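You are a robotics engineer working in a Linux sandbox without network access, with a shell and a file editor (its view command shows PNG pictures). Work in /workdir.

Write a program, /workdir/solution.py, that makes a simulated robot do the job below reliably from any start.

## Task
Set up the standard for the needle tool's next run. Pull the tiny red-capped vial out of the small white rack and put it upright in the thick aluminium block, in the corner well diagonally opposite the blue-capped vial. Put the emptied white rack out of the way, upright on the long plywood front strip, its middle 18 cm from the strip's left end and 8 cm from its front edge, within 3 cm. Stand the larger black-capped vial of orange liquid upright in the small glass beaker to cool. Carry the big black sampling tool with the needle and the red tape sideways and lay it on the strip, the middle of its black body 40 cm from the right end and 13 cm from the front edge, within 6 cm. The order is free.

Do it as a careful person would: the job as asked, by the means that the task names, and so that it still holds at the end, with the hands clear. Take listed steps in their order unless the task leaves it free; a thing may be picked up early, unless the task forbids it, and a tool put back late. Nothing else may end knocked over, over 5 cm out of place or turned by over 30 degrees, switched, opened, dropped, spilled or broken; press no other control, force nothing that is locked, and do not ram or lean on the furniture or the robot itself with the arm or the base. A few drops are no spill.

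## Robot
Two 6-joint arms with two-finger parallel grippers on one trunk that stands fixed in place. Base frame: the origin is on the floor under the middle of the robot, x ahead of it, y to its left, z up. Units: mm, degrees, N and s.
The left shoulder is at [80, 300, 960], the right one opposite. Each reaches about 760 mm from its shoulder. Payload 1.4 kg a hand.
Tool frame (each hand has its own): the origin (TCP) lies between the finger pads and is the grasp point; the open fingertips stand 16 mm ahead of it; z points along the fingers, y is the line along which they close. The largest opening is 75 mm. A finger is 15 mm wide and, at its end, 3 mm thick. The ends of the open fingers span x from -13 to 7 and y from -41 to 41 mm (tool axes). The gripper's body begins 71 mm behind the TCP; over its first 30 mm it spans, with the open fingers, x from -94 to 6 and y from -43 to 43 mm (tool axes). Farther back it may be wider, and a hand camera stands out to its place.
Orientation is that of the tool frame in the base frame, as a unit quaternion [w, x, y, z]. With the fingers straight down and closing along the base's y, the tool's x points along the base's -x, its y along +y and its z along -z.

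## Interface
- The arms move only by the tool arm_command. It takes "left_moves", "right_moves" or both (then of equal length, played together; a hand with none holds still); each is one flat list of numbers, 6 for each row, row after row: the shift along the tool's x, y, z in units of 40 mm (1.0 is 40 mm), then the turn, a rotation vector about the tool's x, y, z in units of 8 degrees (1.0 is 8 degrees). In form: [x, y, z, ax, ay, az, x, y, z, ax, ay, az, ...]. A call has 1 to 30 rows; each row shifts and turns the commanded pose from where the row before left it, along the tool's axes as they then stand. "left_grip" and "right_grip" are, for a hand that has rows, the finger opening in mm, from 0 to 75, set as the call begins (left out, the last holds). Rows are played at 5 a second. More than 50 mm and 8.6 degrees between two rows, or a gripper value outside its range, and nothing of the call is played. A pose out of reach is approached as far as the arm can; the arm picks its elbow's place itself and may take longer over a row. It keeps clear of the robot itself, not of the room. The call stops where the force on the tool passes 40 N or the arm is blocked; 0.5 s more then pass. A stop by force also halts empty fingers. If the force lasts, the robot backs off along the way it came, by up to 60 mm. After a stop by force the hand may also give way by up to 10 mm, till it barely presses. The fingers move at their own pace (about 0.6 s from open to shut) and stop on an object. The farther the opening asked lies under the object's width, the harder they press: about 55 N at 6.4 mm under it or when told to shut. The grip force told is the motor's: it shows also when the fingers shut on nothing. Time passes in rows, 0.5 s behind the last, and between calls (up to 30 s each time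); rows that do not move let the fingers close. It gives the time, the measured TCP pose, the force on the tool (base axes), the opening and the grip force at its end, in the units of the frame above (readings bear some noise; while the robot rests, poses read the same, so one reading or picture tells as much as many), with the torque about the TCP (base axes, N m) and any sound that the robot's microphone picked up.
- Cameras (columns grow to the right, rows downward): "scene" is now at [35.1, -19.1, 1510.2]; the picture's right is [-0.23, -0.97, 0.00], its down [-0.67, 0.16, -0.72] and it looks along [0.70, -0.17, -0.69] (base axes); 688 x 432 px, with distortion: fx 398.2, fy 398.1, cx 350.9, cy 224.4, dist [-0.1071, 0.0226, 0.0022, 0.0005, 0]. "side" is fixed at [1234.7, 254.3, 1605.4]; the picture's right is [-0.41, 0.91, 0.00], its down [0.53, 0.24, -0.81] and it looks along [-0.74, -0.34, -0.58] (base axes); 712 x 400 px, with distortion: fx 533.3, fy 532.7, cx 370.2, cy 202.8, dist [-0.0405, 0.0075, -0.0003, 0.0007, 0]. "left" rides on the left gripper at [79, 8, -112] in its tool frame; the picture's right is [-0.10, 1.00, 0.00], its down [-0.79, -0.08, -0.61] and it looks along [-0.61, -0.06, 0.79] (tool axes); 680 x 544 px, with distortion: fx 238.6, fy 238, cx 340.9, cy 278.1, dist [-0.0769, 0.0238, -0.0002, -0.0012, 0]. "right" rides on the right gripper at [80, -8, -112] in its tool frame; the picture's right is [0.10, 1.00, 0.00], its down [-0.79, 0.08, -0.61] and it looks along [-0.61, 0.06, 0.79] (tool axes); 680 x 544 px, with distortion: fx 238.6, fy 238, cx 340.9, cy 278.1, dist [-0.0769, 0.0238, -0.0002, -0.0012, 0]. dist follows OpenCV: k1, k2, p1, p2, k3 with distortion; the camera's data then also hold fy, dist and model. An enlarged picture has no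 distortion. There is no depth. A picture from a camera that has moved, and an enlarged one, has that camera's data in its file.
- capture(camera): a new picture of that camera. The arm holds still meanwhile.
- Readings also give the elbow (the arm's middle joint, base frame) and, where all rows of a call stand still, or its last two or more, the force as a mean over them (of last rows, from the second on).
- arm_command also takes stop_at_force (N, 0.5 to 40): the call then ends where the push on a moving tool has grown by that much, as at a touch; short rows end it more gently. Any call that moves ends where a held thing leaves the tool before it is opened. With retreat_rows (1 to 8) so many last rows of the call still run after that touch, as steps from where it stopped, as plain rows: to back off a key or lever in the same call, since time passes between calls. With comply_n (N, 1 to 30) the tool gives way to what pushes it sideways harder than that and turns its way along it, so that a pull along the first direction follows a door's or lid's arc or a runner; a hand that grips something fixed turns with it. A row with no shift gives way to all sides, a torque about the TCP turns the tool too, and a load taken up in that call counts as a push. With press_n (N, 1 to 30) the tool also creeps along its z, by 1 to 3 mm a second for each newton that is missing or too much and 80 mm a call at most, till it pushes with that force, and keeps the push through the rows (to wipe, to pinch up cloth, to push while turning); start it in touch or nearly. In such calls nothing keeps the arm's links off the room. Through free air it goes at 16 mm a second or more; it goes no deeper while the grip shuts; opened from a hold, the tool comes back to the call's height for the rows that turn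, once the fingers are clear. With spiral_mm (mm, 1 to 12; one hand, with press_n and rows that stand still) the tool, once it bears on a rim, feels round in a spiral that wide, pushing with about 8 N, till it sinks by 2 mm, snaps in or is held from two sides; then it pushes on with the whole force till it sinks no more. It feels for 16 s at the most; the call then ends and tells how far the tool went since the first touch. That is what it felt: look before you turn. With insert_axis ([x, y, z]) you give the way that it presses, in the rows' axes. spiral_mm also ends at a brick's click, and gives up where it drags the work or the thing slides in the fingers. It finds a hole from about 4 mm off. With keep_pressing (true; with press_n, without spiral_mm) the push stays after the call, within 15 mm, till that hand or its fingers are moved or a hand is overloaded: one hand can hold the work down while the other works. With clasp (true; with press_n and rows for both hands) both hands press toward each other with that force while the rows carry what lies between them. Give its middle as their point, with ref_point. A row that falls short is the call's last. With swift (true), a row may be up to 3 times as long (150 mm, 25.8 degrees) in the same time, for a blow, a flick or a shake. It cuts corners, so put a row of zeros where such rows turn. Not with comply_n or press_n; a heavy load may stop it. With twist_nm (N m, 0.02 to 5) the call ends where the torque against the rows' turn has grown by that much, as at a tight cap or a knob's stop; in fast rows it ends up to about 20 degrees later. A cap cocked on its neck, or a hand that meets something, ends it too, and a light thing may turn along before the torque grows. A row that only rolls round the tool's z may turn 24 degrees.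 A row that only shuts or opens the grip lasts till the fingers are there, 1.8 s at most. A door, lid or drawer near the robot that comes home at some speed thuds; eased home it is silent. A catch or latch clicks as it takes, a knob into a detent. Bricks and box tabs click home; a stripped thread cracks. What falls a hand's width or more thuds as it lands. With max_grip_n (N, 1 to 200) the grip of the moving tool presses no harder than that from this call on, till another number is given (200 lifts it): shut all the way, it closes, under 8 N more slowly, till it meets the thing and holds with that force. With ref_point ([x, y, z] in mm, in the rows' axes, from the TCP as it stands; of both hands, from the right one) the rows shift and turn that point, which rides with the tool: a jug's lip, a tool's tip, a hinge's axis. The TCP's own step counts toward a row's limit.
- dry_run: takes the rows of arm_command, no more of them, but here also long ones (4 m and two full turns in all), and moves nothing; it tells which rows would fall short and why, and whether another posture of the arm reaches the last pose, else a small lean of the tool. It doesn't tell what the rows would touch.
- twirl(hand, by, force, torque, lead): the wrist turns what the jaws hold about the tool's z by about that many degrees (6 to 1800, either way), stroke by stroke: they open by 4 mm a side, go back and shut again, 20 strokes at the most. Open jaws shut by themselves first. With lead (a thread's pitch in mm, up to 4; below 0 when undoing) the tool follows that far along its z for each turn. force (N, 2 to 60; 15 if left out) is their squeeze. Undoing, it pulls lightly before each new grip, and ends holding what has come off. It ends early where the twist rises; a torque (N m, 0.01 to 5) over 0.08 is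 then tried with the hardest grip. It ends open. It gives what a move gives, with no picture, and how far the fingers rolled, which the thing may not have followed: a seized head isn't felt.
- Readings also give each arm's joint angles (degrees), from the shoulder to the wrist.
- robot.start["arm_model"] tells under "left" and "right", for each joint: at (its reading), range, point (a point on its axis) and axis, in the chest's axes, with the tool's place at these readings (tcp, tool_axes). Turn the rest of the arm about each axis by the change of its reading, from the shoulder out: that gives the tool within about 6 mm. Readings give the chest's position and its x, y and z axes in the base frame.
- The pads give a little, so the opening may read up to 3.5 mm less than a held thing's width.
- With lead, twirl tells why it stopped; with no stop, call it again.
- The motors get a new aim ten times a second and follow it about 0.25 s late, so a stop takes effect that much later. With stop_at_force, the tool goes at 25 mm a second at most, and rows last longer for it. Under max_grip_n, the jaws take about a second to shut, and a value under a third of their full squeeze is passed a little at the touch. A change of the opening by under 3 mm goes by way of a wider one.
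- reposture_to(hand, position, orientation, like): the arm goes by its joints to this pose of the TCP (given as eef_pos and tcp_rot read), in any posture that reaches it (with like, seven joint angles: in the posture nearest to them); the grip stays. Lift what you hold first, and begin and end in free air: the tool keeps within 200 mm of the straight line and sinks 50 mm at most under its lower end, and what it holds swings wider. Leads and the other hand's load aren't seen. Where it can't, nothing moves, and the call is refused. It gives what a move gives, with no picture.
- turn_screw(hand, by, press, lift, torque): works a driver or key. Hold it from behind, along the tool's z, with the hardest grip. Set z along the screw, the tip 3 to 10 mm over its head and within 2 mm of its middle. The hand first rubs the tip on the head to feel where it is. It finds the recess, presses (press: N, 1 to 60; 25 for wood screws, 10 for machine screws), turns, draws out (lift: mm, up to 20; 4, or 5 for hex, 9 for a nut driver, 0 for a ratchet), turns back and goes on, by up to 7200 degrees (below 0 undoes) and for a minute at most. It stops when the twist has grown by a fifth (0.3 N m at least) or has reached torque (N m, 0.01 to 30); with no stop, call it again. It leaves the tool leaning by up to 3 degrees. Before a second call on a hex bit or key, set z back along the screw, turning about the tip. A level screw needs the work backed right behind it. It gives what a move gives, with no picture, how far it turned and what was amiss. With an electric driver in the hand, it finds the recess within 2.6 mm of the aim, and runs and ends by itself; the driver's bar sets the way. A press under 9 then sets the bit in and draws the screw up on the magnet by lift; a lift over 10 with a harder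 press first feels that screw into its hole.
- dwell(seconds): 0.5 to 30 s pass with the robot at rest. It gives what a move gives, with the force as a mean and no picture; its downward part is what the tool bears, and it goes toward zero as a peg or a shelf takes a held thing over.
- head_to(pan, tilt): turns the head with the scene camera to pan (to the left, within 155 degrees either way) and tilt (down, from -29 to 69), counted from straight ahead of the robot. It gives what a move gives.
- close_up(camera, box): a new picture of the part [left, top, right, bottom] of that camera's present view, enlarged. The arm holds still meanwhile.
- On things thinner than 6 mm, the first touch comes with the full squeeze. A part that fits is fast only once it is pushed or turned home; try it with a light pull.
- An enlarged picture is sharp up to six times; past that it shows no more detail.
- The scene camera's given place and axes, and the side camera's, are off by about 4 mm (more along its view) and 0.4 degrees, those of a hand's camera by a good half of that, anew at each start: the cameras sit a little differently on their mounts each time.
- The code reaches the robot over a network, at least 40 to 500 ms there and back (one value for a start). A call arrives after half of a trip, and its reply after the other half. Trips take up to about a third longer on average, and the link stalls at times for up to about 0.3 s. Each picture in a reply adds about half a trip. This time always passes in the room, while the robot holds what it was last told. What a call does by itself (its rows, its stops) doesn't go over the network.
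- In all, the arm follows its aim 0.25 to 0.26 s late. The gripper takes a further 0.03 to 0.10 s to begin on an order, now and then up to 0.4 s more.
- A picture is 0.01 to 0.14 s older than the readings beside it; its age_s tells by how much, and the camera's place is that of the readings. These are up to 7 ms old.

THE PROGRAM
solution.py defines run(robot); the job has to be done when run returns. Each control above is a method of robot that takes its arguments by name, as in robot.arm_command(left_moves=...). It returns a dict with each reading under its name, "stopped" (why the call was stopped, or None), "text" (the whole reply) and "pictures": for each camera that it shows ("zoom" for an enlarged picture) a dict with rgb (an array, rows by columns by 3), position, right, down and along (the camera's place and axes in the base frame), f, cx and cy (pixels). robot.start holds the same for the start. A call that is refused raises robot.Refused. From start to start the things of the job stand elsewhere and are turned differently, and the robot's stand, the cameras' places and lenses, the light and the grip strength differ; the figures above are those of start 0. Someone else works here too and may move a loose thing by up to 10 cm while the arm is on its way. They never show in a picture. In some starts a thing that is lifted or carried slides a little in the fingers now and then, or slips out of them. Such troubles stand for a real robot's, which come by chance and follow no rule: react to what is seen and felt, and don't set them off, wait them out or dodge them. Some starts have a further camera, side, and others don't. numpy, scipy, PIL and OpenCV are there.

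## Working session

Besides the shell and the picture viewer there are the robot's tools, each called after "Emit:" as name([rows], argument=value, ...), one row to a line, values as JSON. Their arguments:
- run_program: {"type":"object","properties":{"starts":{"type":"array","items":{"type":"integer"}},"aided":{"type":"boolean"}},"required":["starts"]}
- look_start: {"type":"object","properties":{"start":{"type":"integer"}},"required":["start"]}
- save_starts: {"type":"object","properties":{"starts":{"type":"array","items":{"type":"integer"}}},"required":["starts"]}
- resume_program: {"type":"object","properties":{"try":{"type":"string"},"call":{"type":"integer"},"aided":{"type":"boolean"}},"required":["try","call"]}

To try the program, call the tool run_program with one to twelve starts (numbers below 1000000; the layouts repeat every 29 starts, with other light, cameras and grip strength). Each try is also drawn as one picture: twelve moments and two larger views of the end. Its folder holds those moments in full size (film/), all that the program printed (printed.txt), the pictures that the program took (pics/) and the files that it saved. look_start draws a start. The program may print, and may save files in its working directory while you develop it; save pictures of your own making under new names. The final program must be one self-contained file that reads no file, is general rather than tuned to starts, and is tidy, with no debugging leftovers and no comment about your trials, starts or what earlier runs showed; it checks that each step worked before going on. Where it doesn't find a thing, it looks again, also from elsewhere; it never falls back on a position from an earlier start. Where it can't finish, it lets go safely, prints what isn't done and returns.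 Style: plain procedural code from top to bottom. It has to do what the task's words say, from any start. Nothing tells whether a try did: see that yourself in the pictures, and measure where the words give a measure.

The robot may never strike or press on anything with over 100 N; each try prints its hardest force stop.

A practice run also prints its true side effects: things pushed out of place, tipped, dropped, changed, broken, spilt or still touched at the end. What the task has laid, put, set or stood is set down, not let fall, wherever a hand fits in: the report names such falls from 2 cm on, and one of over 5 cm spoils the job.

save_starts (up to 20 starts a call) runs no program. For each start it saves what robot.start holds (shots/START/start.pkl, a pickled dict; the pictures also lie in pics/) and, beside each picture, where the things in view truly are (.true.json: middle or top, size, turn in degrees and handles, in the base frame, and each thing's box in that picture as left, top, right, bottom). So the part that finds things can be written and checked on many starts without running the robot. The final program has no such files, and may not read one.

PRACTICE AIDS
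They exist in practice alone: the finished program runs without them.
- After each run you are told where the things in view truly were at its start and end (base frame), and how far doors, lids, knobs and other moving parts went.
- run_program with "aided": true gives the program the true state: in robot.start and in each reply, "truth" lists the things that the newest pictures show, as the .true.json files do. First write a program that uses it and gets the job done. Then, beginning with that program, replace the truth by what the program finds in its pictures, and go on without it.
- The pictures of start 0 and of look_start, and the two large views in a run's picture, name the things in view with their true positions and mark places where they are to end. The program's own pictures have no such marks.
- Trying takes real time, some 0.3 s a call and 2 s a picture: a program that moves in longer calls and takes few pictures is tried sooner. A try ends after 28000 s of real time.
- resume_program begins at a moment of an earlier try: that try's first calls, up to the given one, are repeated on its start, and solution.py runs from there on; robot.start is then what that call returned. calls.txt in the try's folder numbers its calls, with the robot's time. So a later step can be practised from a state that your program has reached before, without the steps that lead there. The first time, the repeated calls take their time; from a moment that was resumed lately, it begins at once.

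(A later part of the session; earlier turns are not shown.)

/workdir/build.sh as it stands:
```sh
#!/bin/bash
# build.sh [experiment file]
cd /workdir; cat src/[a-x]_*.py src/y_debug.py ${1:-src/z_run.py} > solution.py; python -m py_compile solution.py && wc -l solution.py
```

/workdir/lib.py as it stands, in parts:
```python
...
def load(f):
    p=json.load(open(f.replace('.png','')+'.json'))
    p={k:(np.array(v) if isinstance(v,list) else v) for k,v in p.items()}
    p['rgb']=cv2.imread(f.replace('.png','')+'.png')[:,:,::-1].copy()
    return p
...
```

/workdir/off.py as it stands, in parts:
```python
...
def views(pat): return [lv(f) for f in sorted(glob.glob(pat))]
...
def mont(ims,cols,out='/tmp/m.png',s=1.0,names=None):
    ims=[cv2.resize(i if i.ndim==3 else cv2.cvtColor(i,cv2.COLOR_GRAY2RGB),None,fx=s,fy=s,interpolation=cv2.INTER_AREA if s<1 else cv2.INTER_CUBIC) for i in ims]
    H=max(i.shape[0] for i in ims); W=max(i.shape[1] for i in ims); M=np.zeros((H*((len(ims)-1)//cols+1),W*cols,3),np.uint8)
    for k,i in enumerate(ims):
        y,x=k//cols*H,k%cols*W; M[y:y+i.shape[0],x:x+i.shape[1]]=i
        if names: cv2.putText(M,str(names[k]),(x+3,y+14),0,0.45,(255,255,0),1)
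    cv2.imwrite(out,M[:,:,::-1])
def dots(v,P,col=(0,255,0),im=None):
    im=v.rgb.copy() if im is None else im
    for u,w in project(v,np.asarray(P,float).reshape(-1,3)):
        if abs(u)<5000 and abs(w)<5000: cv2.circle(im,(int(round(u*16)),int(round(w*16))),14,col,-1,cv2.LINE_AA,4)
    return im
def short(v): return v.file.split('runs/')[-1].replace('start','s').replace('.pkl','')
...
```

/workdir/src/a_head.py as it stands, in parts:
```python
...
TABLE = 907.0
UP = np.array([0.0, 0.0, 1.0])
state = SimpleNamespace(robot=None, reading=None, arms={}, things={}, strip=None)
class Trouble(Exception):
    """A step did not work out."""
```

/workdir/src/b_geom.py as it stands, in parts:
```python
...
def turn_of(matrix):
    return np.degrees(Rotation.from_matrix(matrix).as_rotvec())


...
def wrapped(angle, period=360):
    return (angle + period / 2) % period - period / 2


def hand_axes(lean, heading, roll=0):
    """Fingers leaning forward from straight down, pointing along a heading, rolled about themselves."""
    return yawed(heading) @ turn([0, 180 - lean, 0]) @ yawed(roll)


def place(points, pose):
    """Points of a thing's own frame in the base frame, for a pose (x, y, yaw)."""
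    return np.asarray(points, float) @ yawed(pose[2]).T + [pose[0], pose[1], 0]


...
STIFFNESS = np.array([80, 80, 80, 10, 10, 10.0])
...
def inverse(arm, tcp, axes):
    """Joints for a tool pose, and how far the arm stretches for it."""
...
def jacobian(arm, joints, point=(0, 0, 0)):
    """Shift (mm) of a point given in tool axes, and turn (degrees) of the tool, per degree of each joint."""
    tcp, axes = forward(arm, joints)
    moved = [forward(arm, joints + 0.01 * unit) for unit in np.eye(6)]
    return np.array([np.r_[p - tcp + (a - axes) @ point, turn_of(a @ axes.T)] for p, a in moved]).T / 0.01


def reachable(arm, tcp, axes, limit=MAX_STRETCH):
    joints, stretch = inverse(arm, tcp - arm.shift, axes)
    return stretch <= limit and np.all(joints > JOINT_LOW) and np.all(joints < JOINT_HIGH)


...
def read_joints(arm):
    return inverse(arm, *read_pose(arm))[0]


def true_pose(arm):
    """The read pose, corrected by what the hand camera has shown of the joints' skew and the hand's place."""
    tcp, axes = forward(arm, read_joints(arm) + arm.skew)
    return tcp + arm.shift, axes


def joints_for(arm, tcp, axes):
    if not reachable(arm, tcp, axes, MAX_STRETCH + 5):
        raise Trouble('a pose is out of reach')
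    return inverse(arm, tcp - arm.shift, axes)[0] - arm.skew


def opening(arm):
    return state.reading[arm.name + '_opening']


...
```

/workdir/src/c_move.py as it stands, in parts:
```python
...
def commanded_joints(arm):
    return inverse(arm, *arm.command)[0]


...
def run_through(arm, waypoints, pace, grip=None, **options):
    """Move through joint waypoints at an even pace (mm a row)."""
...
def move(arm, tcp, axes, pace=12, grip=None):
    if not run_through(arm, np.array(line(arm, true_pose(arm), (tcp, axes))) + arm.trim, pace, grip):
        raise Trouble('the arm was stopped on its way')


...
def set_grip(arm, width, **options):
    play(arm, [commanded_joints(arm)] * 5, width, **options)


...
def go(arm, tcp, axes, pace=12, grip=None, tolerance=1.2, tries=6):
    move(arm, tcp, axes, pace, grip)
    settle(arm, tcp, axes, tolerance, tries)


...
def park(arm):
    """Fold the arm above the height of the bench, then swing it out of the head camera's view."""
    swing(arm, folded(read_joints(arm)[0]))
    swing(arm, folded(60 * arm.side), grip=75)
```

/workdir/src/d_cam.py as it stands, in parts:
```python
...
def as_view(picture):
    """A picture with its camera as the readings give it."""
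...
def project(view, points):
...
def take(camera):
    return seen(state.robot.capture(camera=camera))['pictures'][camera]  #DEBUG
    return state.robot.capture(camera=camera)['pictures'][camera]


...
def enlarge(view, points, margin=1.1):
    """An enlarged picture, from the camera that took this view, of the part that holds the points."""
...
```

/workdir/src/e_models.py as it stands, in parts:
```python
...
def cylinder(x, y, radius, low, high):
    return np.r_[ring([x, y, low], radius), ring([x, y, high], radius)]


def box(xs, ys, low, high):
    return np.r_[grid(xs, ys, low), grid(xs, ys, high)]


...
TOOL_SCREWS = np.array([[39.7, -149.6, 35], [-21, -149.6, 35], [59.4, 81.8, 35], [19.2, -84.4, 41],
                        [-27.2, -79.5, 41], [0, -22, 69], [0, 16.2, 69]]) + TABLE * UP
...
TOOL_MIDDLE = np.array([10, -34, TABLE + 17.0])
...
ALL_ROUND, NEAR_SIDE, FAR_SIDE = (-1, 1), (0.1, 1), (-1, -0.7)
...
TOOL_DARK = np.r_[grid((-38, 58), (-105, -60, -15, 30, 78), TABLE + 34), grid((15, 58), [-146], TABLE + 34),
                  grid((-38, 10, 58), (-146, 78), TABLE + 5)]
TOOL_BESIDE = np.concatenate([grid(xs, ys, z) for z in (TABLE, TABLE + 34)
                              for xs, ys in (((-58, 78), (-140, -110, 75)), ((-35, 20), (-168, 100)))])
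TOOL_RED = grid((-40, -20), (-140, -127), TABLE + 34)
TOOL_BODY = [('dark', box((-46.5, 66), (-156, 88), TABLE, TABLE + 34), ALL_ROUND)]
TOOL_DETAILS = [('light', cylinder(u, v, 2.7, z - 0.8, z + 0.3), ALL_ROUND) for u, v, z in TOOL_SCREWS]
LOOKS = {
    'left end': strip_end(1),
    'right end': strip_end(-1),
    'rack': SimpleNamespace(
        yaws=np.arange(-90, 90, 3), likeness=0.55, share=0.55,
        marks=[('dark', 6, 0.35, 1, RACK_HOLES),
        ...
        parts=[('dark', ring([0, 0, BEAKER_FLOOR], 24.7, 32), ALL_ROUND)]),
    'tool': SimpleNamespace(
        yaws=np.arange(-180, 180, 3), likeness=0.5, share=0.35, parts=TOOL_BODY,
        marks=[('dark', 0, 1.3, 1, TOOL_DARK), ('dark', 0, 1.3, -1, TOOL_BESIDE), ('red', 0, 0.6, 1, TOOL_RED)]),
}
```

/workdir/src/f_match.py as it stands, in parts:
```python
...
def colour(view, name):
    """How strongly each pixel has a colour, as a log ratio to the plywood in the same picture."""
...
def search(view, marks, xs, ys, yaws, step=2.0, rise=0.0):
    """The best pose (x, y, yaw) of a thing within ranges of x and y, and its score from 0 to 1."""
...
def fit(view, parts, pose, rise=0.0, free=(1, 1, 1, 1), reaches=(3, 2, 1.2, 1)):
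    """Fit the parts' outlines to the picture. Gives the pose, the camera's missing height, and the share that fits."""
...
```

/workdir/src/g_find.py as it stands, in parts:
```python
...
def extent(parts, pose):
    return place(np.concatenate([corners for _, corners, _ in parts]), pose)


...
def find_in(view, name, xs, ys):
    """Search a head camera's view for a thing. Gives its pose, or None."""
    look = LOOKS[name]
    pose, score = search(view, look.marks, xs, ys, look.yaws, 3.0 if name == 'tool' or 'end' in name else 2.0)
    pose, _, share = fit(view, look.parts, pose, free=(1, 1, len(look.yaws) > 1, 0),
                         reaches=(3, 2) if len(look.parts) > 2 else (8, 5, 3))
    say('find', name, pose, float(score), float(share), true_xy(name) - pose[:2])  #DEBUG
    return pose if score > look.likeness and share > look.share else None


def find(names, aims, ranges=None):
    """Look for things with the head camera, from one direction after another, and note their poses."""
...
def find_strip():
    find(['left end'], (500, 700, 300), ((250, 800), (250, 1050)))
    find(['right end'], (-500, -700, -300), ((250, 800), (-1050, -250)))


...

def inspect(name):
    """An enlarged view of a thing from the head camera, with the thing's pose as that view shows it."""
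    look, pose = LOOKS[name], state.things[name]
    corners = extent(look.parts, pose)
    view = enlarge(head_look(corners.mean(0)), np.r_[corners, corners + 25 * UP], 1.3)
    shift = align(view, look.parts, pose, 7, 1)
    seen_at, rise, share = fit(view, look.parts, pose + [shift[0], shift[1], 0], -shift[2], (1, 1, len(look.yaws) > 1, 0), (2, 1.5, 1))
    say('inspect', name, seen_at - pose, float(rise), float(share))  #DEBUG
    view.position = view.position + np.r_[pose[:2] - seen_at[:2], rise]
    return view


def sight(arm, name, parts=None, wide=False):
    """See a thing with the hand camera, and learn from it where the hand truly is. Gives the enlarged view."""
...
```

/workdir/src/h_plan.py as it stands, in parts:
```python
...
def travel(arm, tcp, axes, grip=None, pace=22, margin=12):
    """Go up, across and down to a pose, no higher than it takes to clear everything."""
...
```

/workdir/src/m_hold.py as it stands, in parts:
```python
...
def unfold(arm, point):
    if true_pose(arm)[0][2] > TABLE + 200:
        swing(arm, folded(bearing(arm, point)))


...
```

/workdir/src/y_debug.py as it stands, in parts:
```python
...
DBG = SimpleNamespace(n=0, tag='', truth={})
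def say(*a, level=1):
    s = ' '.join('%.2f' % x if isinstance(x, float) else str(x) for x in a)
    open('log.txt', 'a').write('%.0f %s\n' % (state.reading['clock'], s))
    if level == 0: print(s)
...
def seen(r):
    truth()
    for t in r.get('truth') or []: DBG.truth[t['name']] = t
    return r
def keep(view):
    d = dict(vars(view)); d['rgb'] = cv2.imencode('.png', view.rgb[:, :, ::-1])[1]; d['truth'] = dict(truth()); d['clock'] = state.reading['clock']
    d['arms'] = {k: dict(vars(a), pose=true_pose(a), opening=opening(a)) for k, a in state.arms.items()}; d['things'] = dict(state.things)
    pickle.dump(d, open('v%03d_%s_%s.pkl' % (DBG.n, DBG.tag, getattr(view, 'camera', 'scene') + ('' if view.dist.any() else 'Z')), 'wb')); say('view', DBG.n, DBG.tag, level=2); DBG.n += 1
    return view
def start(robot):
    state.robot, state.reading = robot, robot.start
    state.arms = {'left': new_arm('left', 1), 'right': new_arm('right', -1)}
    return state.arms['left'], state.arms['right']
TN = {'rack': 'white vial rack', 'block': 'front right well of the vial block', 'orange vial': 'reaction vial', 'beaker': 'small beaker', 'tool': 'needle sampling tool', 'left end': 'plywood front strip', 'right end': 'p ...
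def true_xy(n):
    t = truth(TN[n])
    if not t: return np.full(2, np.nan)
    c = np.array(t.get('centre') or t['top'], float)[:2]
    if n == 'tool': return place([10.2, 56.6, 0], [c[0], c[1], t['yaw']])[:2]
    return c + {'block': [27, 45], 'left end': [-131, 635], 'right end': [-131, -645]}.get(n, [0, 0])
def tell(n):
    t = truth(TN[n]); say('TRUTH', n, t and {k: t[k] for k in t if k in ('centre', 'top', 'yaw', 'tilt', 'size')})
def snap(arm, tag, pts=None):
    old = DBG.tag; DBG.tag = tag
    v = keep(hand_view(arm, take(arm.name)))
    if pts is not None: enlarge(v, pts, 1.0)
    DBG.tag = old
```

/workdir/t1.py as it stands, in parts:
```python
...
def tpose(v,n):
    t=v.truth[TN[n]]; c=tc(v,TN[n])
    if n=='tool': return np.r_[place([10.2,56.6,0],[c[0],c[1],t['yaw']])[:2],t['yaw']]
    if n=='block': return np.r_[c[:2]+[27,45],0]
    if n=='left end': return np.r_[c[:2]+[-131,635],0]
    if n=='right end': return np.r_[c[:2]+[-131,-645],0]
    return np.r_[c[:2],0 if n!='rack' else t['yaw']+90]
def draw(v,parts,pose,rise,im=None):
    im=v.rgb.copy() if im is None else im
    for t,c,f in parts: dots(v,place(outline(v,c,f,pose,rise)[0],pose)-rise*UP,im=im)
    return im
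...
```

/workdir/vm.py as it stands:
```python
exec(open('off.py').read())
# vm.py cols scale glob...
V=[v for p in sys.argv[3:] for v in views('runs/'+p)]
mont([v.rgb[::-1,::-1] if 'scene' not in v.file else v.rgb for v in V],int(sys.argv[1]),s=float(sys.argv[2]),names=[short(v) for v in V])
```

```bash
cd /workdir; cut -c1-215 runs/006_start11/printed.txt | tail -n 24; sed -n '/^def run/,$p' runs/007_start16/solution.py | tail -n 32 | cut -c1-220
```

```text
goto D397 res [-0.9 -0.4  0.6] t25.9 r at [ 520.  -207.4  987. ] err [ 5.   3.  -3.7] rot [ 0.1 -0.1 -1.2] F [0.5, 1.0, -1.7] T [0.03, -0.07, -0.06] op 50.0 0.0 q [17.2, 15.7, 0.0, 93.6, 29.5, 112.8, 24.1]  
calib right [ 0.   1.  -2.3] tool [1.8 1.  1.4] q [ 17.2  15.7  93.6  29.5 -22.7  24.1]
goto D380 res [10.2  3.  11.3] t31.0 r at [ 531.1 -204.   967.7] err [55.3 15.4 68.3] rot [  4.8 -17.4  -3.6] F [-2.1, 0.0, 9.9] T [0.26, -0.16, -0.08] op 50.0 0.3 q [17.3, 16.8, 0.0, 98.2, 20.7, 113.2, 24.6]  
calib right [ 0.1  0.1 -2.7] tool [ 2.  -0.   1.9] q [ 17.3  16.8  98.2  20.7 -23.2  24.6]
 t33.6 r at [ 530.6 -207.3  968.6] err [54.8 12.1 69.2] rot [  3.9 -17.3  -3.8] F [-2.4, -0.5, 11.7] T [0.04, -0.02, -0.22] op 26.0 53.1 q [17.2, 16.7, 0.0, 98.2, 21.0, 113.8, 24.1]  
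 t35.0 r at [ 530.6 -207.6  969.2] err [54.8 11.8 57.8] rot [  3.7 -16.8  -3.7] F [-2.1, -0.7, 5.8] T [0.07, -0.46, -0.11] op 26.0 53.1 q [17.2, 17.0, 0.0, 97.3, 22.2, 113.8, 24.0]  
 t36.4 r at [ 525.6 -207.4  970.1] err [49.8 12.  46.7] rot [  3.5 -14.9  -3.2] F [-2.2, -1.4, 4.0] T [0.05, -0.61, 0.0] op 25.8 52.2 q [17.2, 17.1, 0.0, 96.0, 25.1, 113.2, 23.9]  
 t37.7 r at [ 518.7 -207.6  971.1] err [42.9 11.8 35.7] rot [  3.7 -12.7  -3.1] F [-2.3, -1.2, 1.3] T [0.19, -0.69, 0.0] op 25.8 51.5 q [17.1, 17.1, 0.0, 94.6, 28.8, 112.4, 24.3]  
 t39.1 r at [ 513.  -206.7  971.9] err [37.2 12.7 24.5] rot [  4.  -10.6  -3.2] F [-1.6, -1.8, -1.3] T [0.34, -0.74, -0.01] op 25.8 52.1 q [17.1, 17.3, 0.0, 93.1, 32.2, 111.7, 24.9]  
 t40.4 r at [ 505.7 -205.8  976.1] err [29.9 13.6 16.7] rot [ 4.5 -8.3 -3.5] F [-2.5, -0.8, -2.7] T [0.48, -0.79, -0.08] op 25.8 53.0 q [17.1, 17.4, 0.0, 90.9, 36.6, 110.7, 25.7]  
 t41.8 r at [ 499.4 -204.5  980. ] err [23.6 14.9  8.6] rot [ 5.  -6.5 -3.5] F [-2.7, -2.5, -4.5] T [0.71, -0.7, -0.09] op 25.8 52.1 q [17.1, 17.4, 0.0, 89.2, 40.1, 109.8, 26.3]  
[{'name': 'needle sampling tool', 'centre': [566.0, -232.0, 951.0], 'size': [236.0, 390.0, 83.0], 'yaw': 162.0, 'tilt': 4, 'foot_top_z': [902.0, 1000.0]}]
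 t43.6 r at [ 499.3 -223.3  981.4] err [23.5 26.1 10. ] rot [ 5.1 -5.9 -0.7] F [4.8, 3.8, 1.2] T [0.37, -0.59, 0.07] op 25.8 52.5 q [14.0, 15.9, 0.0, 90.8, 38.8, 106.5, 21.3]  
 t45.4 r at [ 499.1 -253.6  981.8] err [23.3 25.8 10.4] rot [ 5.  -5.7  0.2] F [4.2, 3.6, 2.1] T [0.33, -0.53, 0.08] op 25.8 52.2 q [9.5, 14.2, 0.0, 93.0, 37.3, 103.4, 16.6]  
 t46.9 r at [ 499.2 -284.8  981.8] err [23.4 24.6 10.4] rot [ 4.7 -5.8  0.4] F [4.0, 3.5, 2.4] T [0.34, -0.53, 0.13] op 25.8 52.4 q [4.8, 13.2, 0.0, 94.5, 35.9, 100.8, 12.4]  
[{'name': 'needle sampling tool', 'centre': [566.0, -302.0, 951.0], 'size': [236.0, 390.0, 83.0], 'yaw': 166.0, 'tilt': 4, 'foot_top_z': [901.0, 1001.0]}]
 t48.4 r at [ 495.6 -284.4  973.7] err [19.8 25.  14.3] rot [ 5.  -5.2  0.4] F [3.5, 3.3, 5.3] T [0.38, 0.2, 0.05] op 25.8 52.4 q [4.8, 12.9, 0.0, 96.4, 34.8, 100.5, 12.5]  
 t49.7 r at [ 495.6 -284.3  972.8] err [19.8 25.1 25.4] rot [ 5.  -6.   0.7] F [3.9, 3.2, 11.0] T [0.35, 0.55, 0.0] op 25.8 52.6 q [4.8, 12.3, 0.0, 97.7, 33.3, 100.5, 12.3]  
 t51.1 r at [ 495.7 -284.6  972. ] err [19.9 24.8 36.6] rot [ 5.  -7.   0.8] F [0.5, 3.4, 13.6] T [0.37, 0.5, 0.01] op 25.8 52.2 q [4.8, 11.5, 0.0, 99.3, 31.4, 100.5, 12.2]  
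 t52.4 r at [ 495.8 -284.7  971.4] err [20.  24.7 48. ] rot [ 4.8 -8.1  0.7] F [-3.6, 2.5, 18.2] T [0.41, 0.61, 0.04] op 25.8 52.1 q [4.9, 10.8, 0.0, 100.8, 29.6, 100.8, 12.2]  
 t53.8 r at [ 503.7 -287.3  970.4] err [27.9 22.1 59. ] rot [  4.1 -10.5   0.2] F [-5.2, 2.1, 18.0] T [0.47, 0.55, 0.05] op 25.8 52.6 q [4.9, 10.8, 0.0, 102.3, 25.8, 101.8, 12.1]  
 t55.1 r at [ 514.1 -290.8  969.9] err [38.3 18.6 70.5] rot [  3.3 -13.5  -0.4] F [-6.6, 2.6, 19.1] T [0.41, 0.5, 0.07] op 25.8 51.9 q [4.7, 11.1, 0.0, 103.7, 21.1, 103.0, 11.9]  
 t57.1 r at [ 523.7 -300.8  970.3] err [47.9  8.6 70.9] rot [  2.1 -15.7  -2.1] F [-4.4, 0.5, 15.0] T [0.22, 0.0, -0.05] op 49.8 0.1 q [4.0, 11.9, 0.0, 103.9, 18.0, 104.6, 11.9]  
 t58.0 r at [ 494.3 -301.6  974.8] err [18.5  7.8 15.4] rot [ 1.5 -6.2 -1.8] F [-5.4, -0.8, -0.3] T [0.06, -0.15, -0.11] op 50.0 0.6 q [4.0, 12.1, 0.0, 97.8, 33.5, 104.3, 11.8]  
def run(robot):
    init(robot); h='right'; T=W.T
    q=ik(h,*meas(h))[0]; jgo(h,[q[0],-20,110,45,0,0])
    t=T['needle sampling tool']; yaw=t['yaw']; Rz=Rv([0,0,yaw]); o=np.array(t['centre'])*[1,1,0]+Rz@[10.2,56.6,0]
    L=lambda u,v,z: o+Rz@[u,v,z]
    far=abs(yaw)<90; ps=yaw if far else (yaw%360)-180
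    def look():
        p=calib(h); z=zoom(h,fixed(p,h),L(10,-60,955),260); q=fixed(z,h)
        d,n,e=shift_fit(q,o+SCREWS@Rz.T,screws(z,np.linalg.norm(q['position']-L(0,-60,950)))); print('shift',d,n,e)
        if n>=3: W.d[h]=d
    calib(h)
    if not far:
        R=tool_R(45,ps); g=L(58,-63,950)-R@[6,0,16]; side=R[:,2]*0
        reach(h,g+[-30,0,70],R,grip=45,it=0); look(); reach(h,g+[0,0,30],R); look()
    else:
        R=tool_R(33,ps)@Rv([0,0,90]); 
        c=L(9,-22,975); up=R[:,1]*np.sign(R[2,1]); g=c+R[:,2]*3.5-up*26-R@[0,0,16]
        reach(h,g-R[:,2]*70,R,grip=64,it=0); look(); reach(h,g-R[:,2]*30,R); look()
    reach(h,g,R,rate=0.7); s=cap('side'); zoom('side',s,g,150); p=cap(h); zoom(h,fixed(p,h),g,200); print(tru('needle'))
    jcmd(h,ik(h,*W.cmd[h])[0],grip=0,still=5); print('grip',W.r[h+'_opening'],W.r[h+'_grip_force'],true(h)[0],tru('needle'))
    def FF(w,dz):
        q=toq(h,g+[0,0,dz],R); F=np.array([0,0,w]); return np.degrees(jac(h,q).T@np.r_[F,np.cross((L(10,-28,930)-g)/1000,F)]/KJ)
    for w,dz in[(2,0),(4,2),(6,5),(7,15)]:
        reach(h,g+[0,0,dz],R,it=0,ff=FF(w,dz),rate=0.7); print(w,tru('needle'))
    reach(h,g+[0,0,40],R,it=4,ff=FF(7,40),lim=np.array([2,5,5,10,6,6])); print(tru('needle'),'off',ik(h,*W.cmd[h])[0]-qm(h),'ff',FF(7,40)); calib(h); zoom('side',s,g,250)
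    W.r=robot.dwell(seconds=3); print(W.r[h+'_wrist_force'],W.r[h+'_wrist_torque'],tru('needle'))
    reach(h,g+[0,-100,40],R,it=0,ff=FF(7,40)); print(tru('needle'))
    g=g+[0,-100,0]; o=o+[0,-100,0]
    reach(h,g+[0,0,5],R,it=0,ff=FF(7,5),rate=0.7); print(tru('needle')); W.o[h]*=0
    reach(h,g,R,it=0,rate=0.7); print(tru('needle')); jcmd(h,ik(h,*W.cmd[h])[0],grip=64 if far else 45,still=4)
    reach(h,g-R[:,2]*40+[0,0,10],R,it=0); print('.\n'*1000)
```

```bash
cd /workdir; cat > t7.py <<'E'
exec(open('t1.py').read().split("if __name__")[0])
v=views('runs/012_start0/v003*')[0]; L=LOOKS['tool']; T=tpose(v,'tool')
p,sc=search(v,L.marks,(490,790),(-780,500),L.yaws,3); print(p-T,sc)
q,r,sh=fit(v,L.parts,p,free=(1,1,1,0),reaches=(8,5,3)); print(q-T,sh)
im=draw(v,L.parts,q,0); im=dots(v,place(TOOL_DARK,p),(255,0,0),im); im=dots(v,place(TOOL_BESIDE,p),(0,0,255),im)
c=project(v,place(TOOL_MIDDLE,T)).astype(int)
mont([i[c[1]-70:c[1]+60,c[0]-110:c[0]+110] for i in (im,np.clip(colour(v,'dark')*100,0,255).astype(np.uint8))],2,s=3)
E
python t7.py
```

```text
[-18.2  -5.5   7. ] 0.7421764
[-15.7 -11.   10.5] 0.3684210526315789
```

View /tmp/m.png

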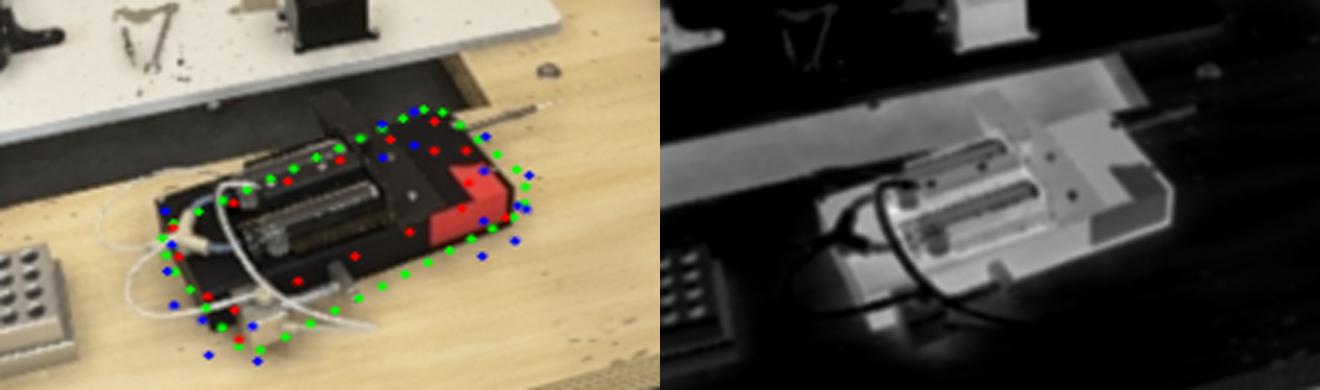

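```bash
cd /workdir; python - <<'E'
s=open('src/e_models.py').read()
s=s.replace("""TOOL_BODY = [('dark', box((-46.5, 66), (-156, 88), TABLE, TABLE + 34), ALL_ROUND)]
TOOL_DETAILS = [('light', cylinder(u, v, 2.7, z - 0.8, z + 0.3), ALL_ROUND) for u, v, z in TOOL_SCREWS]
""","""TOOL_BODY = [('dark', box((-46.5, 66), (-156, 88), TABLE, TABLE + 34), ALL_ROUND)]
""")
s=s.replace("""    'tool': SimpleNamespace(
        yaws=np.arange(-180, 180, 3), likeness=0.5, share=0.35, parts=TOOL_BODY,
        marks=[('dark', 0, 1.3, 1, TOOL_DARK), ('dark', 0, 1.3, -1, TOOL_BESIDE), ('red', 0, 0.6, 1, TOOL_RED)]),
""","""    'tool body': SimpleNamespace(
        yaws=np.arange(-180, 180, 3), likeness=0.5, share=0.1, parts=TOOL_BODY,
        marks=[('dark', 0, 1.3, 1, TOOL_DARK), ('dark', 0, 1.3, -1, TOOL_BESIDE), ('red', 0, 0.6, 1, TOOL_RED)]),
    'tool': SimpleNamespace(
        yaws=np.arange(-16, 16.1, 0.5), likeness=0.5, share=0.35,
        marks=[('light', 3, 0.4, 1, TOOL_SCREWS), ('red', 0, 0.6, 0.3, TOOL_RED)],
        parts=[('light', cylinder(u, v, 2.7, z - 0.8, z + 0.3), ALL_ROUND) for u, v, z in TOOL_SCREWS]),
""")
open('src/e_models.py','w').write(s)
s=open('src/g_find.py').read()
s=s.replace("3.0 if name == 'tool' or 'end' in name else 2.0","3.0 if name == 'tool body' or 'end' in name else 2.0")
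s=s.replace('''def inspect(name):''','''def find_tool():
    """Find the tool's black body, then its exact pose from its screw heads."""
    look = LOOKS['tool']
    for aims in ((600, 400), (400, 800), (800, 1000), (200, 1000)):
        view = find(['tool body'], state.things['right end'][1] + np.array(aims))
        rough = state.things.pop('tool body')
        view = enlarge(view, extent(TOOL_BODY, rough), 1.3)
        pose, score = search(view, look.marks, rough[0] + [-35, 35], rough[1] + [-35, 35], rough[2] + look.yaws, 1.0)
        pose, _, share = fit(view, look.parts, pose, free=(1, 1, 1, 0), reaches=(2, 1.5))
        say('find tool', pose, float(score), float(share), true_xy('tool') - pose[:2])  #DEBUG
        if score > look.likeness:
            state.things['tool'] = pose
            return
    raise Trouble('the tool is not to be seen clearly')


def inspect(name):''').replace("rough[0] + [-35, 35], rough[1] + [-35, 35]","(rough[0] - 35, rough[0] + 35), (rough[1] - 35, rough[1] + 35)")
open('src/g_find.py','w').write(s)
s=open('src/y_debug.py').read()
s=s.replace("'tool': 'needle sampling tool',","'tool': 'needle sampling tool', 'tool body': 'needle sampling tool',").replace("if n == 'tool':","if n.startswith('tool'):")
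open('src/y_debug.py','w').write(s)
E
cat > t7.py <<'E'
exec(open('t1.py').read().split("if __name__")[0])
L=LOOKS['tool']
for v in views('runs/0[01]*/v*_stool*'):
    T=tpose(v,'tool'); t0=time.time(); R=T+[-15,-11,10]
    p,sc=search(v,L.marks,(R[0]-35,R[0]+35),(R[1]-35,R[1]+35),R[2]+L.yaws,1.)
    q,r,sh=fit(v,L.parts,p,free=(1,1,1,0),reaches=(2,1.5)); 
    p2,sc2=search(v,L.marks,(R[0]-35,R[0]+35),(R[1]-75,R[1]-5),R[2]+L.yaws,1.)
    print(short(v),p-T,'%.2f'%sc,q-T,'%.2f'%sh,'false %.2f'%sc2,'%.1fs'%(time.time()-t0))
E
python t7.py
```

```text
009_s0/v006_stool_sceneZ [ 1. -3.  1.] 1.00 [ 2.6 -2.3  0.5] 0.92 false 0.44 0.3s
010_s11/v006_stool_sceneZ [ -2.  -12.   -1.5] 1.00 [  0.4 -12.1  -0.9] 0.99 false 0.52 0.3s
010_s15/v006_stool_sceneZ [ 5.   2.  -0.5] 1.00 [ 6.4  1.1 -0.5] 0.88 false 0.49 0.3s
010_s16/v006_stool_sceneZ [ 1. -5.  0.] 1.00 [ 2.9 -5.5 -0.3] 0.75 false 0.41 0.3s
010_s22/v006_stool_sceneZ [7. 7. 0.] 1.00 [ 8.4  6.6 -0.4] 0.84 false 0.43 0.3s
010_s28/v006_stool_sceneZ [6.  9.  0.5] 1.00 [7.3 8.5 0.7] 0.94 false 0.42 0.3s
```

```bash
cd /workdir; sed -i "s/yaws=np.arange(-16, 16.1, 0.5), likeness=0.5/yaws=np.arange(-16, 16.1, 0.5), likeness=0.7/" src/e_models.py
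cat > e6.py <<'E'
def sag(arm, joints, weight, centre):
    return np.degrees(np.degrees(weight * jacobian(arm, joints, centre)[2]) / 1000 / STIFFNESS)
def side(tag, c, r):
    if 'side' not in state.robot.start['pictures']: take('scene'); return
    v = as_view(state.robot.start['pictures']['side']); px = project(v, c); w = r * 533 / np.linalg.norm(c - v.position)
    w = max(w, 60); p = seen(state.robot.close_up(camera='side', box=[int(px[0] - w), int(px[1] - w * .56), int(px[0] + w), int(px[1] + w * .56)]))['pictures']['zoom']
    v = as_view(p); v.camera = 'sidescene'; DBG.tag = tag; keep(v)
def run(robot):
    L, arm = start(robot); park(L); park(arm)
    DBG.tag = 'survey'; find_strip(); find_tool()
    pose = state.things['tool']; near = -1 if abs(wrapped(pose[2])) < 90 else 1
    lean = 49; held = np.array([0, 0, 11.5]); vg = -30
    def grasp_pose():
        heading = wrapped(pose[2], 180)
        for d in range(12):
            axes = hand_axes(lean, heading + d, 90); tcp = place([near * 26.5, vg, 961], pose) - axes @ held
            if reachable(arm, tcp, axes): return tcp, axes
    tcp, axes = grasp_pose(); say('joints', *inverse(arm, tcp, axes))
    DBG.tag = 'tool'; unfold(arm, tcp)
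    travel(arm, tcp - 45 * axes[:, 2] + 30 * UP, axes, 38); sight(arm, 'tool', wide=True)
    for back in (40, 22):
        tcp, axes = grasp_pose(); go(arm, tcp - back * axes[:, 2], axes, tolerance=1.2); sight(arm, 'tool')
    tcp, axes = grasp_pose(); go(arm, tcp - 12 * axes[:, 2], axes, tolerance=1, pace=5)
    move(arm, tcp + 3 * axes[:, 2], axes, pace=3); say('in', (true_pose(arm)[0] - tcp) @ axes, commanded_joints(arm) - read_joints(arm))
    c = tcp + 16 * axes[:, 2]
    snap(arm, 'tpre', c + box((-25, 25), (-15, 15), -25, 25)); side('tpre', c, 80); tell('tool')
    set_grip(arm, 0, max_grip_n=200); say('grip', float(opening(arm)), float(state.reading['right_grip_force']), (true_pose(arm)[0] - tcp) @ axes, commanded_joints(arm) - read_joints(arm))
    snap(arm, 'tgrip', c + box((-25, 25), (-15, 15), -25, 25)); tell('tool')
    tcp, axes = true_pose(arm); com = (place([12, -30, 930], pose) - tcp) @ axes
    for w, dz, dy in [(4, 0, 0), (7, 2, 0), (9, 6, 0), (11, 12, 0), (11, 22, 0), (11, 32, 0), (11, 32, 0), (11, 32, -50), (11, 32, -100), (11, 15, -100), (9, 3, -100), (4, 0, -100), (0, 0, -100)]:
        q = joints_for(arm, tcp + [0, dy, dz], axes); ok = run_through(arm, [q + sag(arm, q, w, com)], 8)
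        say('lift', w, dz, ok, true_pose(arm)[0] - tcp, turn_of(true_pose(arm)[1] @ axes.T), 'off', commanded_joints(arm) - read_joints(arm), 'ff', sag(arm, q, w, com), float(opening(arm)))
        side('lift', c + [0, dy, 0], 250); tell('tool')
    snap(arm, 'tend', c + [0, -100, 0] + box((-25, 25), (-15, 15), -25, 25))
    tcp, axes = true_pose(arm); set_grip(arm, 38); move(arm, tcp - 35 * axes[:, 2], axes, pace=5); side('end', c + [0, -100, 0], 250); tell('tool')
E
./build.sh e6.py
```

```text
1085 solution.py
```

Emit:
run_program(starts=[0], aided=true)

```text
start 0: the program ran to its end; ended at 90 s after 67 calls; force stops 0; side effects: none; picture: runs/013_start0/film.png
truly, at the start (base frame, mm): red-capped standard vial middle [568.0, 242.0, 926.0], turned -90.0 degrees; front right well of the vial block top [623.0, 45.0, 926.0], turned -90.0 degrees; reaction vial middle [530.0, 170.0, 942.0], turned -90.0 degrees; small beaker middle [529.0, 107.0, 944.0], turned -44.0 degrees; white vial rack middle [604.0, 224.0, 915.0], turned -90.0 degrees; plywood front strip top [621.0, -135.0, 907.0], turned -90.0 degrees; needle sampling tool middle [659.0, -202.0, 948.0], turned 8.0 degrees; vial cap middle [568.0, 242.0, 942.0], turned -90.0 degrees; reaction vial cap middle [530.0, 170.0, 975.0], turned -90.0 degrees; syringe plunger middle [600.0, -159.0, 931.0], slid to 0.0 (shut 0.0, open 30.0); solvent vial middle [635.0, -148.0, 961.0], turned 8.0 degrees; solvent vial cap middle [634.0, -142.0, 961.0], turned 8.0 degrees; sample vial middle [677.0, 135.0, 942.0], turned -90.0 degrees; aluminum vial block middle [650.0, 90.0, 927.0], turned -90.0 degrees; vial cap middle [677.0, 135.0, 958.0], turned -90.0 degrees; solvent vial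 middle [687.0, -141.0, 961.0], turned 8.0 degrees
truly, at the end (base frame, mm): red-capped standard vial middle [568.0, 242.0, 926.0], turned -90.0 degrees; front right well of the vial block top [623.0, 45.0, 926.0], turned -90.0 degrees; reaction vial middle [530.0, 170.0, 942.0], turned -90.0 degrees; small beaker middle [529.0, 107.0, 944.0], turned -44.0 degrees; white vial rack middle [604.0, 224.0, 915.0], turned -90.0 degrees; plywood front strip top [621.0, -135.0, 907.0], turned -90.0 degrees; needle sampling tool middle [688.0, -195.0, 948.0], turned 8.0 degrees; solvent vial middle [664.0, -141.0, 961.0], turned 8.0 degrees; syringe plunger middle [630.0, -151.0, 931.0], slid to 0.0 (shut 0.0, open 30.0); solvent vial middle [719.0, -135.0, 961.0], turned 7.0 degrees; solvent vial cap middle [664.0, -135.0, 961.0], turned 8.0 degrees; solvent vial cap middle [718.0, -128.0, 961.0], turned 7.0 degrees; open vial middle [910.0, -215.0, 965.0], turned -90.0 degrees; open vial middle [937.0, -215.0, 965.0], turned -90.0 degrees; washer middle [934.0, -196.0, 921.0], turned -92.0 degrees; aluminum vial block middle [650.0, 90.0, 927.0], turned -90.0 degrees
truly, parts that move: syringe plunger slides from 0 (shut) to 30 (open) mm: 0 at the start, 0 to 0 on the way, 0 at the end
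```

```bash
cd /workdir; grep -v -e ' view ' runs/013_start0/log.txt | tail -n +3 | sed 's/.size.: [^]]*], //' | cut -c1-170; python vm.py 2 1 '013_start0/v0*_t[pg]*Z*'
```

```text
13 find tool body [ 645.6 -155.6   17.9] 0.74 0.50 [15.6 11.1]
13 find tool [ 665.6 -147.5    8.5] 1.00 0.83 [-4.4  3. ]
13 joints [ 6.9 31.9 85.  14.   1.2 89. ] 419.54
13 travel [ 601.7 -187.4 1028.1] height 1028.07
28 look right [-1.9 -0.3  1.6] [ 0.2 -0.  -0.  -0.  -0.3 -2.4]
28 sight tool [ 1.4 -7.4 -4.2] yaw -0.2 0.75 shift [ 1.4 -7.4 -4.2]
33 settle 1 [-0.6 -0.4  0.7] [ 0.2  0.7  0.4 -0.6 -0.3  0.3]
33 look right [ 0. -0.  0.] [ 0.2 -0.  -0.  -0.  -0.2 -2.4]
33 sight tool [-0.1  0.  -0.3] yaw -0.2 0.81 shift [ 1.3 -7.4 -4.4]
41 settle 5 [0.1 0.2 2.4] [ 0.2 -0.3  0.5 -0.2 -0.3  0.2]
41 look right [-0.   0.1 -0. ] [ 0.2  0.   0.   0.  -0.2 -2.4]
41 sight tool [0.3 0.4 0.1] yaw -0.0 0.77 shift [ 1.6 -7.  -4.4]
44 settle 1 [ 0.2  0.4 -0.1] [ 0.1  0.6 -0.2 -0.6 -0.2  0.3]
47 in [-0.1 -0.1 -0.4] [ 0.1  1.3 -1.1 -0.3 -0.3  0.3]
47 TRUTH tool {'centre': [664.0, -201.0, 948.0], 'yaw': 8.0, 'tilt': 0}
54 grip 28.90 54.90 [-0.  -1.6  2.4] [ 0.1  0.7 -0.3 -0.9 -0.4  0.4]
54 TRUTH tool {'centre': [667.0, -200.0, 948.0], 'yaw': 8.0, 'tilt': 0}
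57 lift 4 0 True [1.2 0.7 3.4] [ 0.1 -0.5  0.1] off [-0.  -1.7 -1.2 -5.   0.6  0.8] ff [ 0.  -1.8 -1.4 -5.2  0.7  0.7] 28.80
57 TRUTH tool {'centre': [668.0, -200.0, 949.0], 'yaw': 8.0, 'tilt': 1}
59 lift 7 2 True [3.4 1.7 7.6] [ 0.5 -1.5 -0. ] off [-0.1 -2.9 -2.5 -7.6  1.1  1. ] ff [ 0.  -3.1 -2.4 -9.1  1.2  1.3] 28.90
59 TRUTH tool {'centre': [671.0, -199.0, 951.0], 'yaw': 8.0, 'tilt': 2}
61 STOP right stopped in row 4 (right hand): the arm was blocked (hand on something outside); the commanded pose is now the 
61 lift 9 6 False [-0.   0.1  2.3] [-0.   0.1  0. ] off [0. 0. 0. 0. 0. 0.] ff [  0.   -4.   -3.1 -11.7   1.6   1.7] 27.70
61 TRUTH tool {'centre': [669.0, -200.0, 948.0], 'yaw': 8.0, 'tilt': 0}
66 lift 11 12 True [ 31.5   8.8 142.6] [  6.1 -22.8   0.7] off [ 0.2 -0.2 -0.8  1.6 -0.2 -0.1] ff [  0.   -4.8  -3.7 -14.3   1.9   2.1] 0.00
66 TRUTH tool {'centre': [688.0, -195.0, 948.0], 'yaw': 8.0, 'tilt': 0}
68 lift 11 22 True [ 30.2   9.4 153.5] [  6.2 -23.4   0.8] off [ 0.1 -0.1 -1.3  2.5 -0.3 -0. ] ff [  0.   -4.8  -3.8 -14.3   1.9   2.1] 0.00
68 TRUTH tool {'centre': [688.0, -195.0, 948.0], 'yaw': 8.0, 'tilt': 0}
69 lift 11 32 True [ 29.1  10.8 162.1] [  6.2 -23.5   0.8] off [-0.1 -0.1 -1.6  3.  -0.1 -0.1] ff [  0.   -4.8  -3.8 -14.3   1.9   2.1] 0.00
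69 TRUTH tool {'centre': [688.0, -195.0, 948.0], 'yaw': 8.0, 'tilt': 0}
70 lift 11 32 True [ 29.5   9.6 162.2] [  6.2 -23.5   0.8] off [ 0.1 -0.2 -1.5  2.9 -0.3 -0.1] ff [  0.   -4.8  -3.8 -14.3   1.9   2.1] 0.00
70 TRUTH tool {'centre': [688.0, -195.0, 948.0], 'yaw': 8.0, 'tilt': 0}
73 lift 11 32 True [ 29.7 -40.4 164.5] [  4.4 -23.9   1.2] off [-0.1 -0.1 -0.7  2.6 -0.1 -0.6] ff [  0.   -4.8  -3.7 -14.    2.7   2.1] 0.00
73 TRUTH tool {'centre': [688.0, -195.0, 948.0], 'yaw': 8.0, 'tilt': 0}
75 lift 11 32 True [ 27.  -91.9 158.2] [  2.6 -23.1   1.3] off [-0.1  0.5 -1.6  2.8  0.2 -1.2] ff [ -0.   -4.7  -3.7 -13.4   3.5   2.1] 0.00
75 TRUTH tool {'centre': [688.0, -195.0, 948.0], 'yaw': 8.0, 'tilt': 0}
77 lift 11 15 True [ 28.  -92.  152.9] [  2.7 -24.    1.6] off [-0.   1.  -0.5  2.1 -0.2 -1.2] ff [ -0.   -4.7  -3.6 -13.4   3.5   2.1] 0.00
77 TRUTH tool {'centre': [688.0, -195.0, 948.0], 'yaw': 8.0, 'tilt': 0}
79 lift 9 3 True [ 29.1 -93.4 119. ] [  2.2 -20.8   1.5] off [ 0.   0.9 -0.5  2.9 -0.5 -0.9] ff [ -0.   -3.8  -3.  -11.    2.8   1.7] 0.00
79 TRUTH tool {'centre': [688.0, -195.0, 948.0], 'yaw': 8.0, 'tilt': 0}
82 lift 4 0 True [ 21.1 -95.2  61.8] [  1.5 -11.5   0.7] off [-0.1  0.7  0.2  2.9 -0.6 -0.8] ff [-0.  -1.7 -1.3 -4.9  1.3  0.7] 0.00
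82 TRUTH tool {'centre': [688.0, -195.0, 948.0], 'yaw': 8.0, 'tilt': 0}
84 lift 0 0 True [  6.5 -96.2  16.4] [ 0.8 -3.3  0.4] off [-0.2  0.7  0.2  2.5 -0.8 -0.7] ff [-0. -0. -0. -0.  0.  0.] 0.00
84 TRUTH tool {'centre': [688.0, -195.0, 948.0], 'yaw': 8.0, 'tilt': 0}
90 TRUTH tool {'centre': [688.0, -195.0, 948.0], 'yaw': 8.0, 'tilt': 0}
```

View /tmp/m.png

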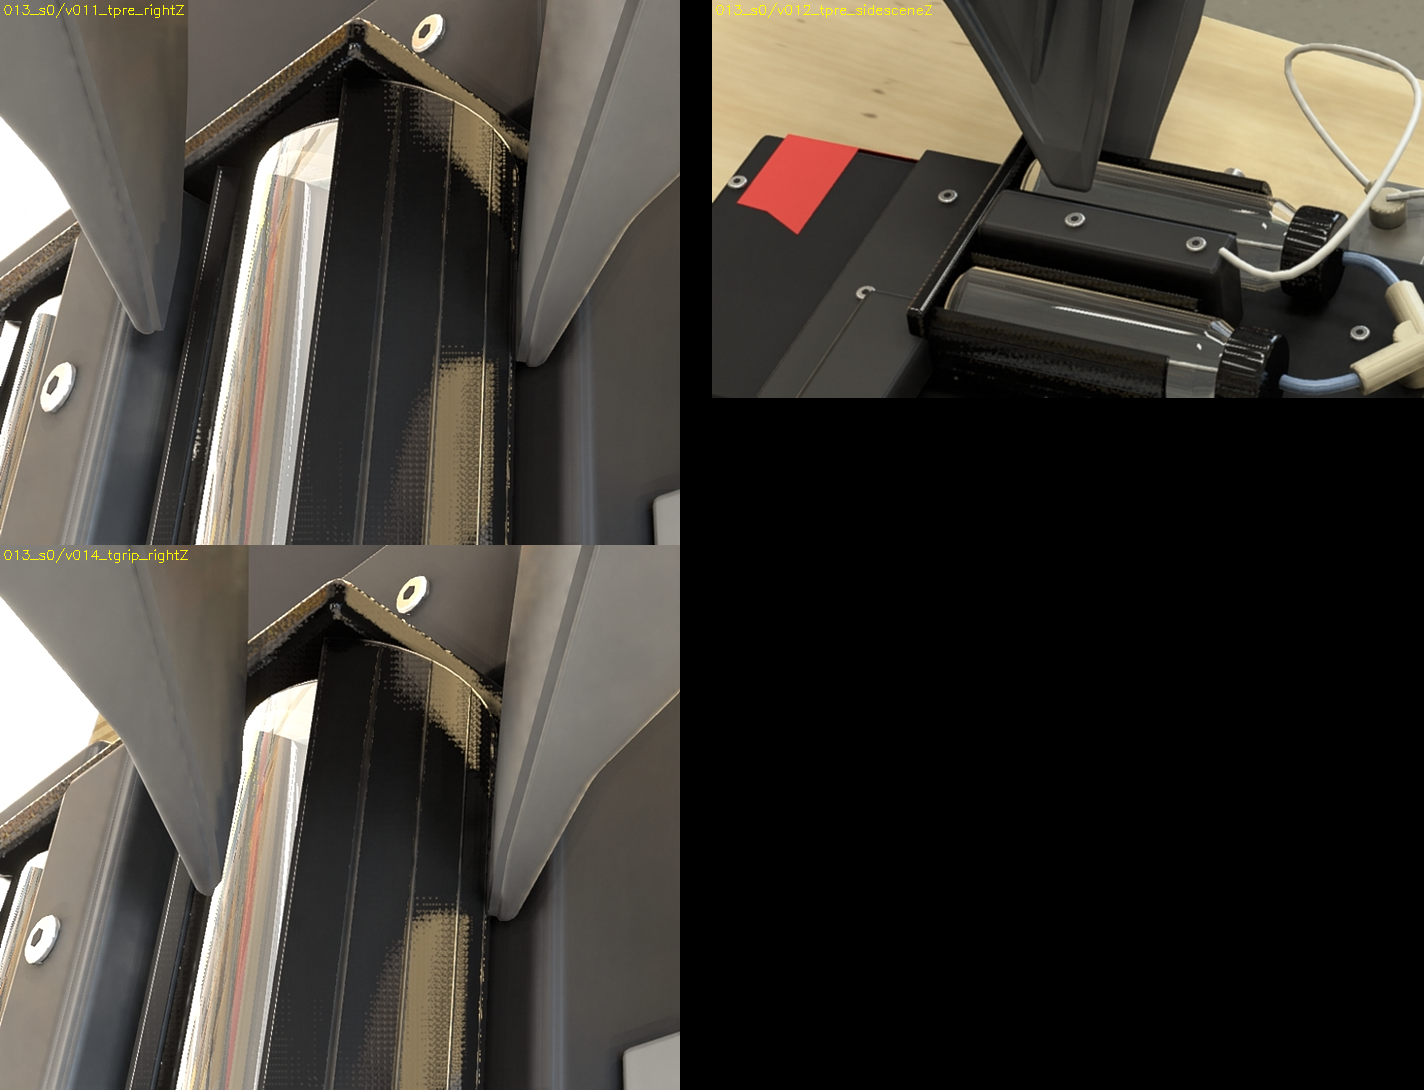

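```bash
cd /workdir; grep -h blocked runs/013_start0/moves.txt | cut -c1-250; cat > t8.py <<'E'
exec(open('off.py').read())
def toolview(k,hand):
    S=pickle.load(open('shots/%d/start.pkl'%k,'rb')); v=as_view(S['pictures'][hand]); w,x,y,z=S[hand+'_tcp_rot']; A=Rotation.from_quat([x,y,z,w]).as_matrix()
    v.position=(v.position-S[hand+'_eef_pos'])@A; v.axes=v.axes@A; v.w=S[hand+'_opening']; return v
if __name__=='__main__':
  ims=[]
  for k in (0,1,2,3):
    v=toolview(k,'left'); print(v.position,v.w,v.focal,v.centre)
    P=np.array([(x,s*(v.w/2+t),z) for s in(-1,1) for z,b,back in ((16,3,-6),(0,7,-22),(-20,15,-42)) for t in (0,b) for x in (6,back)])
    im=cv2.resize(v.rgb,None,fx=6,fy=6,interpolation=cv2.INTER_CUBIC)
    for p,q in zip(project(v,P),P): cv2.circle(im,tuple(np.rint((p+.5)*6-.5).astype(int)),2,(255,0,0) if q[0]==6 else (0,255,0),-1)
    ims.append(im[6*235:6*320,6*235:6*460][::-1,::-1])
  mont(ims,1,s=.9)
E
python t8.py
```

```text
61.3 r off [ -0.01  -4.2   -3.43 -11.27   1.55   1.68] q [ 7.68 31.92 83.83 15.74  0.56 92.15] tcp [635.7, -176.5, 973.9] op 27.7 55 F [-0.6, -0.7, 0.4] stopped in row 4 (right hand): the arm was blocked (hand on 
[  79.1    9.2 -112.8] 74.8 [238.6 238. ] [340.9 278.1]
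[  80.2    6.8 -113. ] 75.1 [238.6 238. ] [340.9 278.1]
[  78.7    7.4 -112.9] 75.1 [238.6 238. ] [340.9 278.1]
[  79.     6.7 -113.2] 75.0 [238.6 238. ] [340.9 278.1]
```

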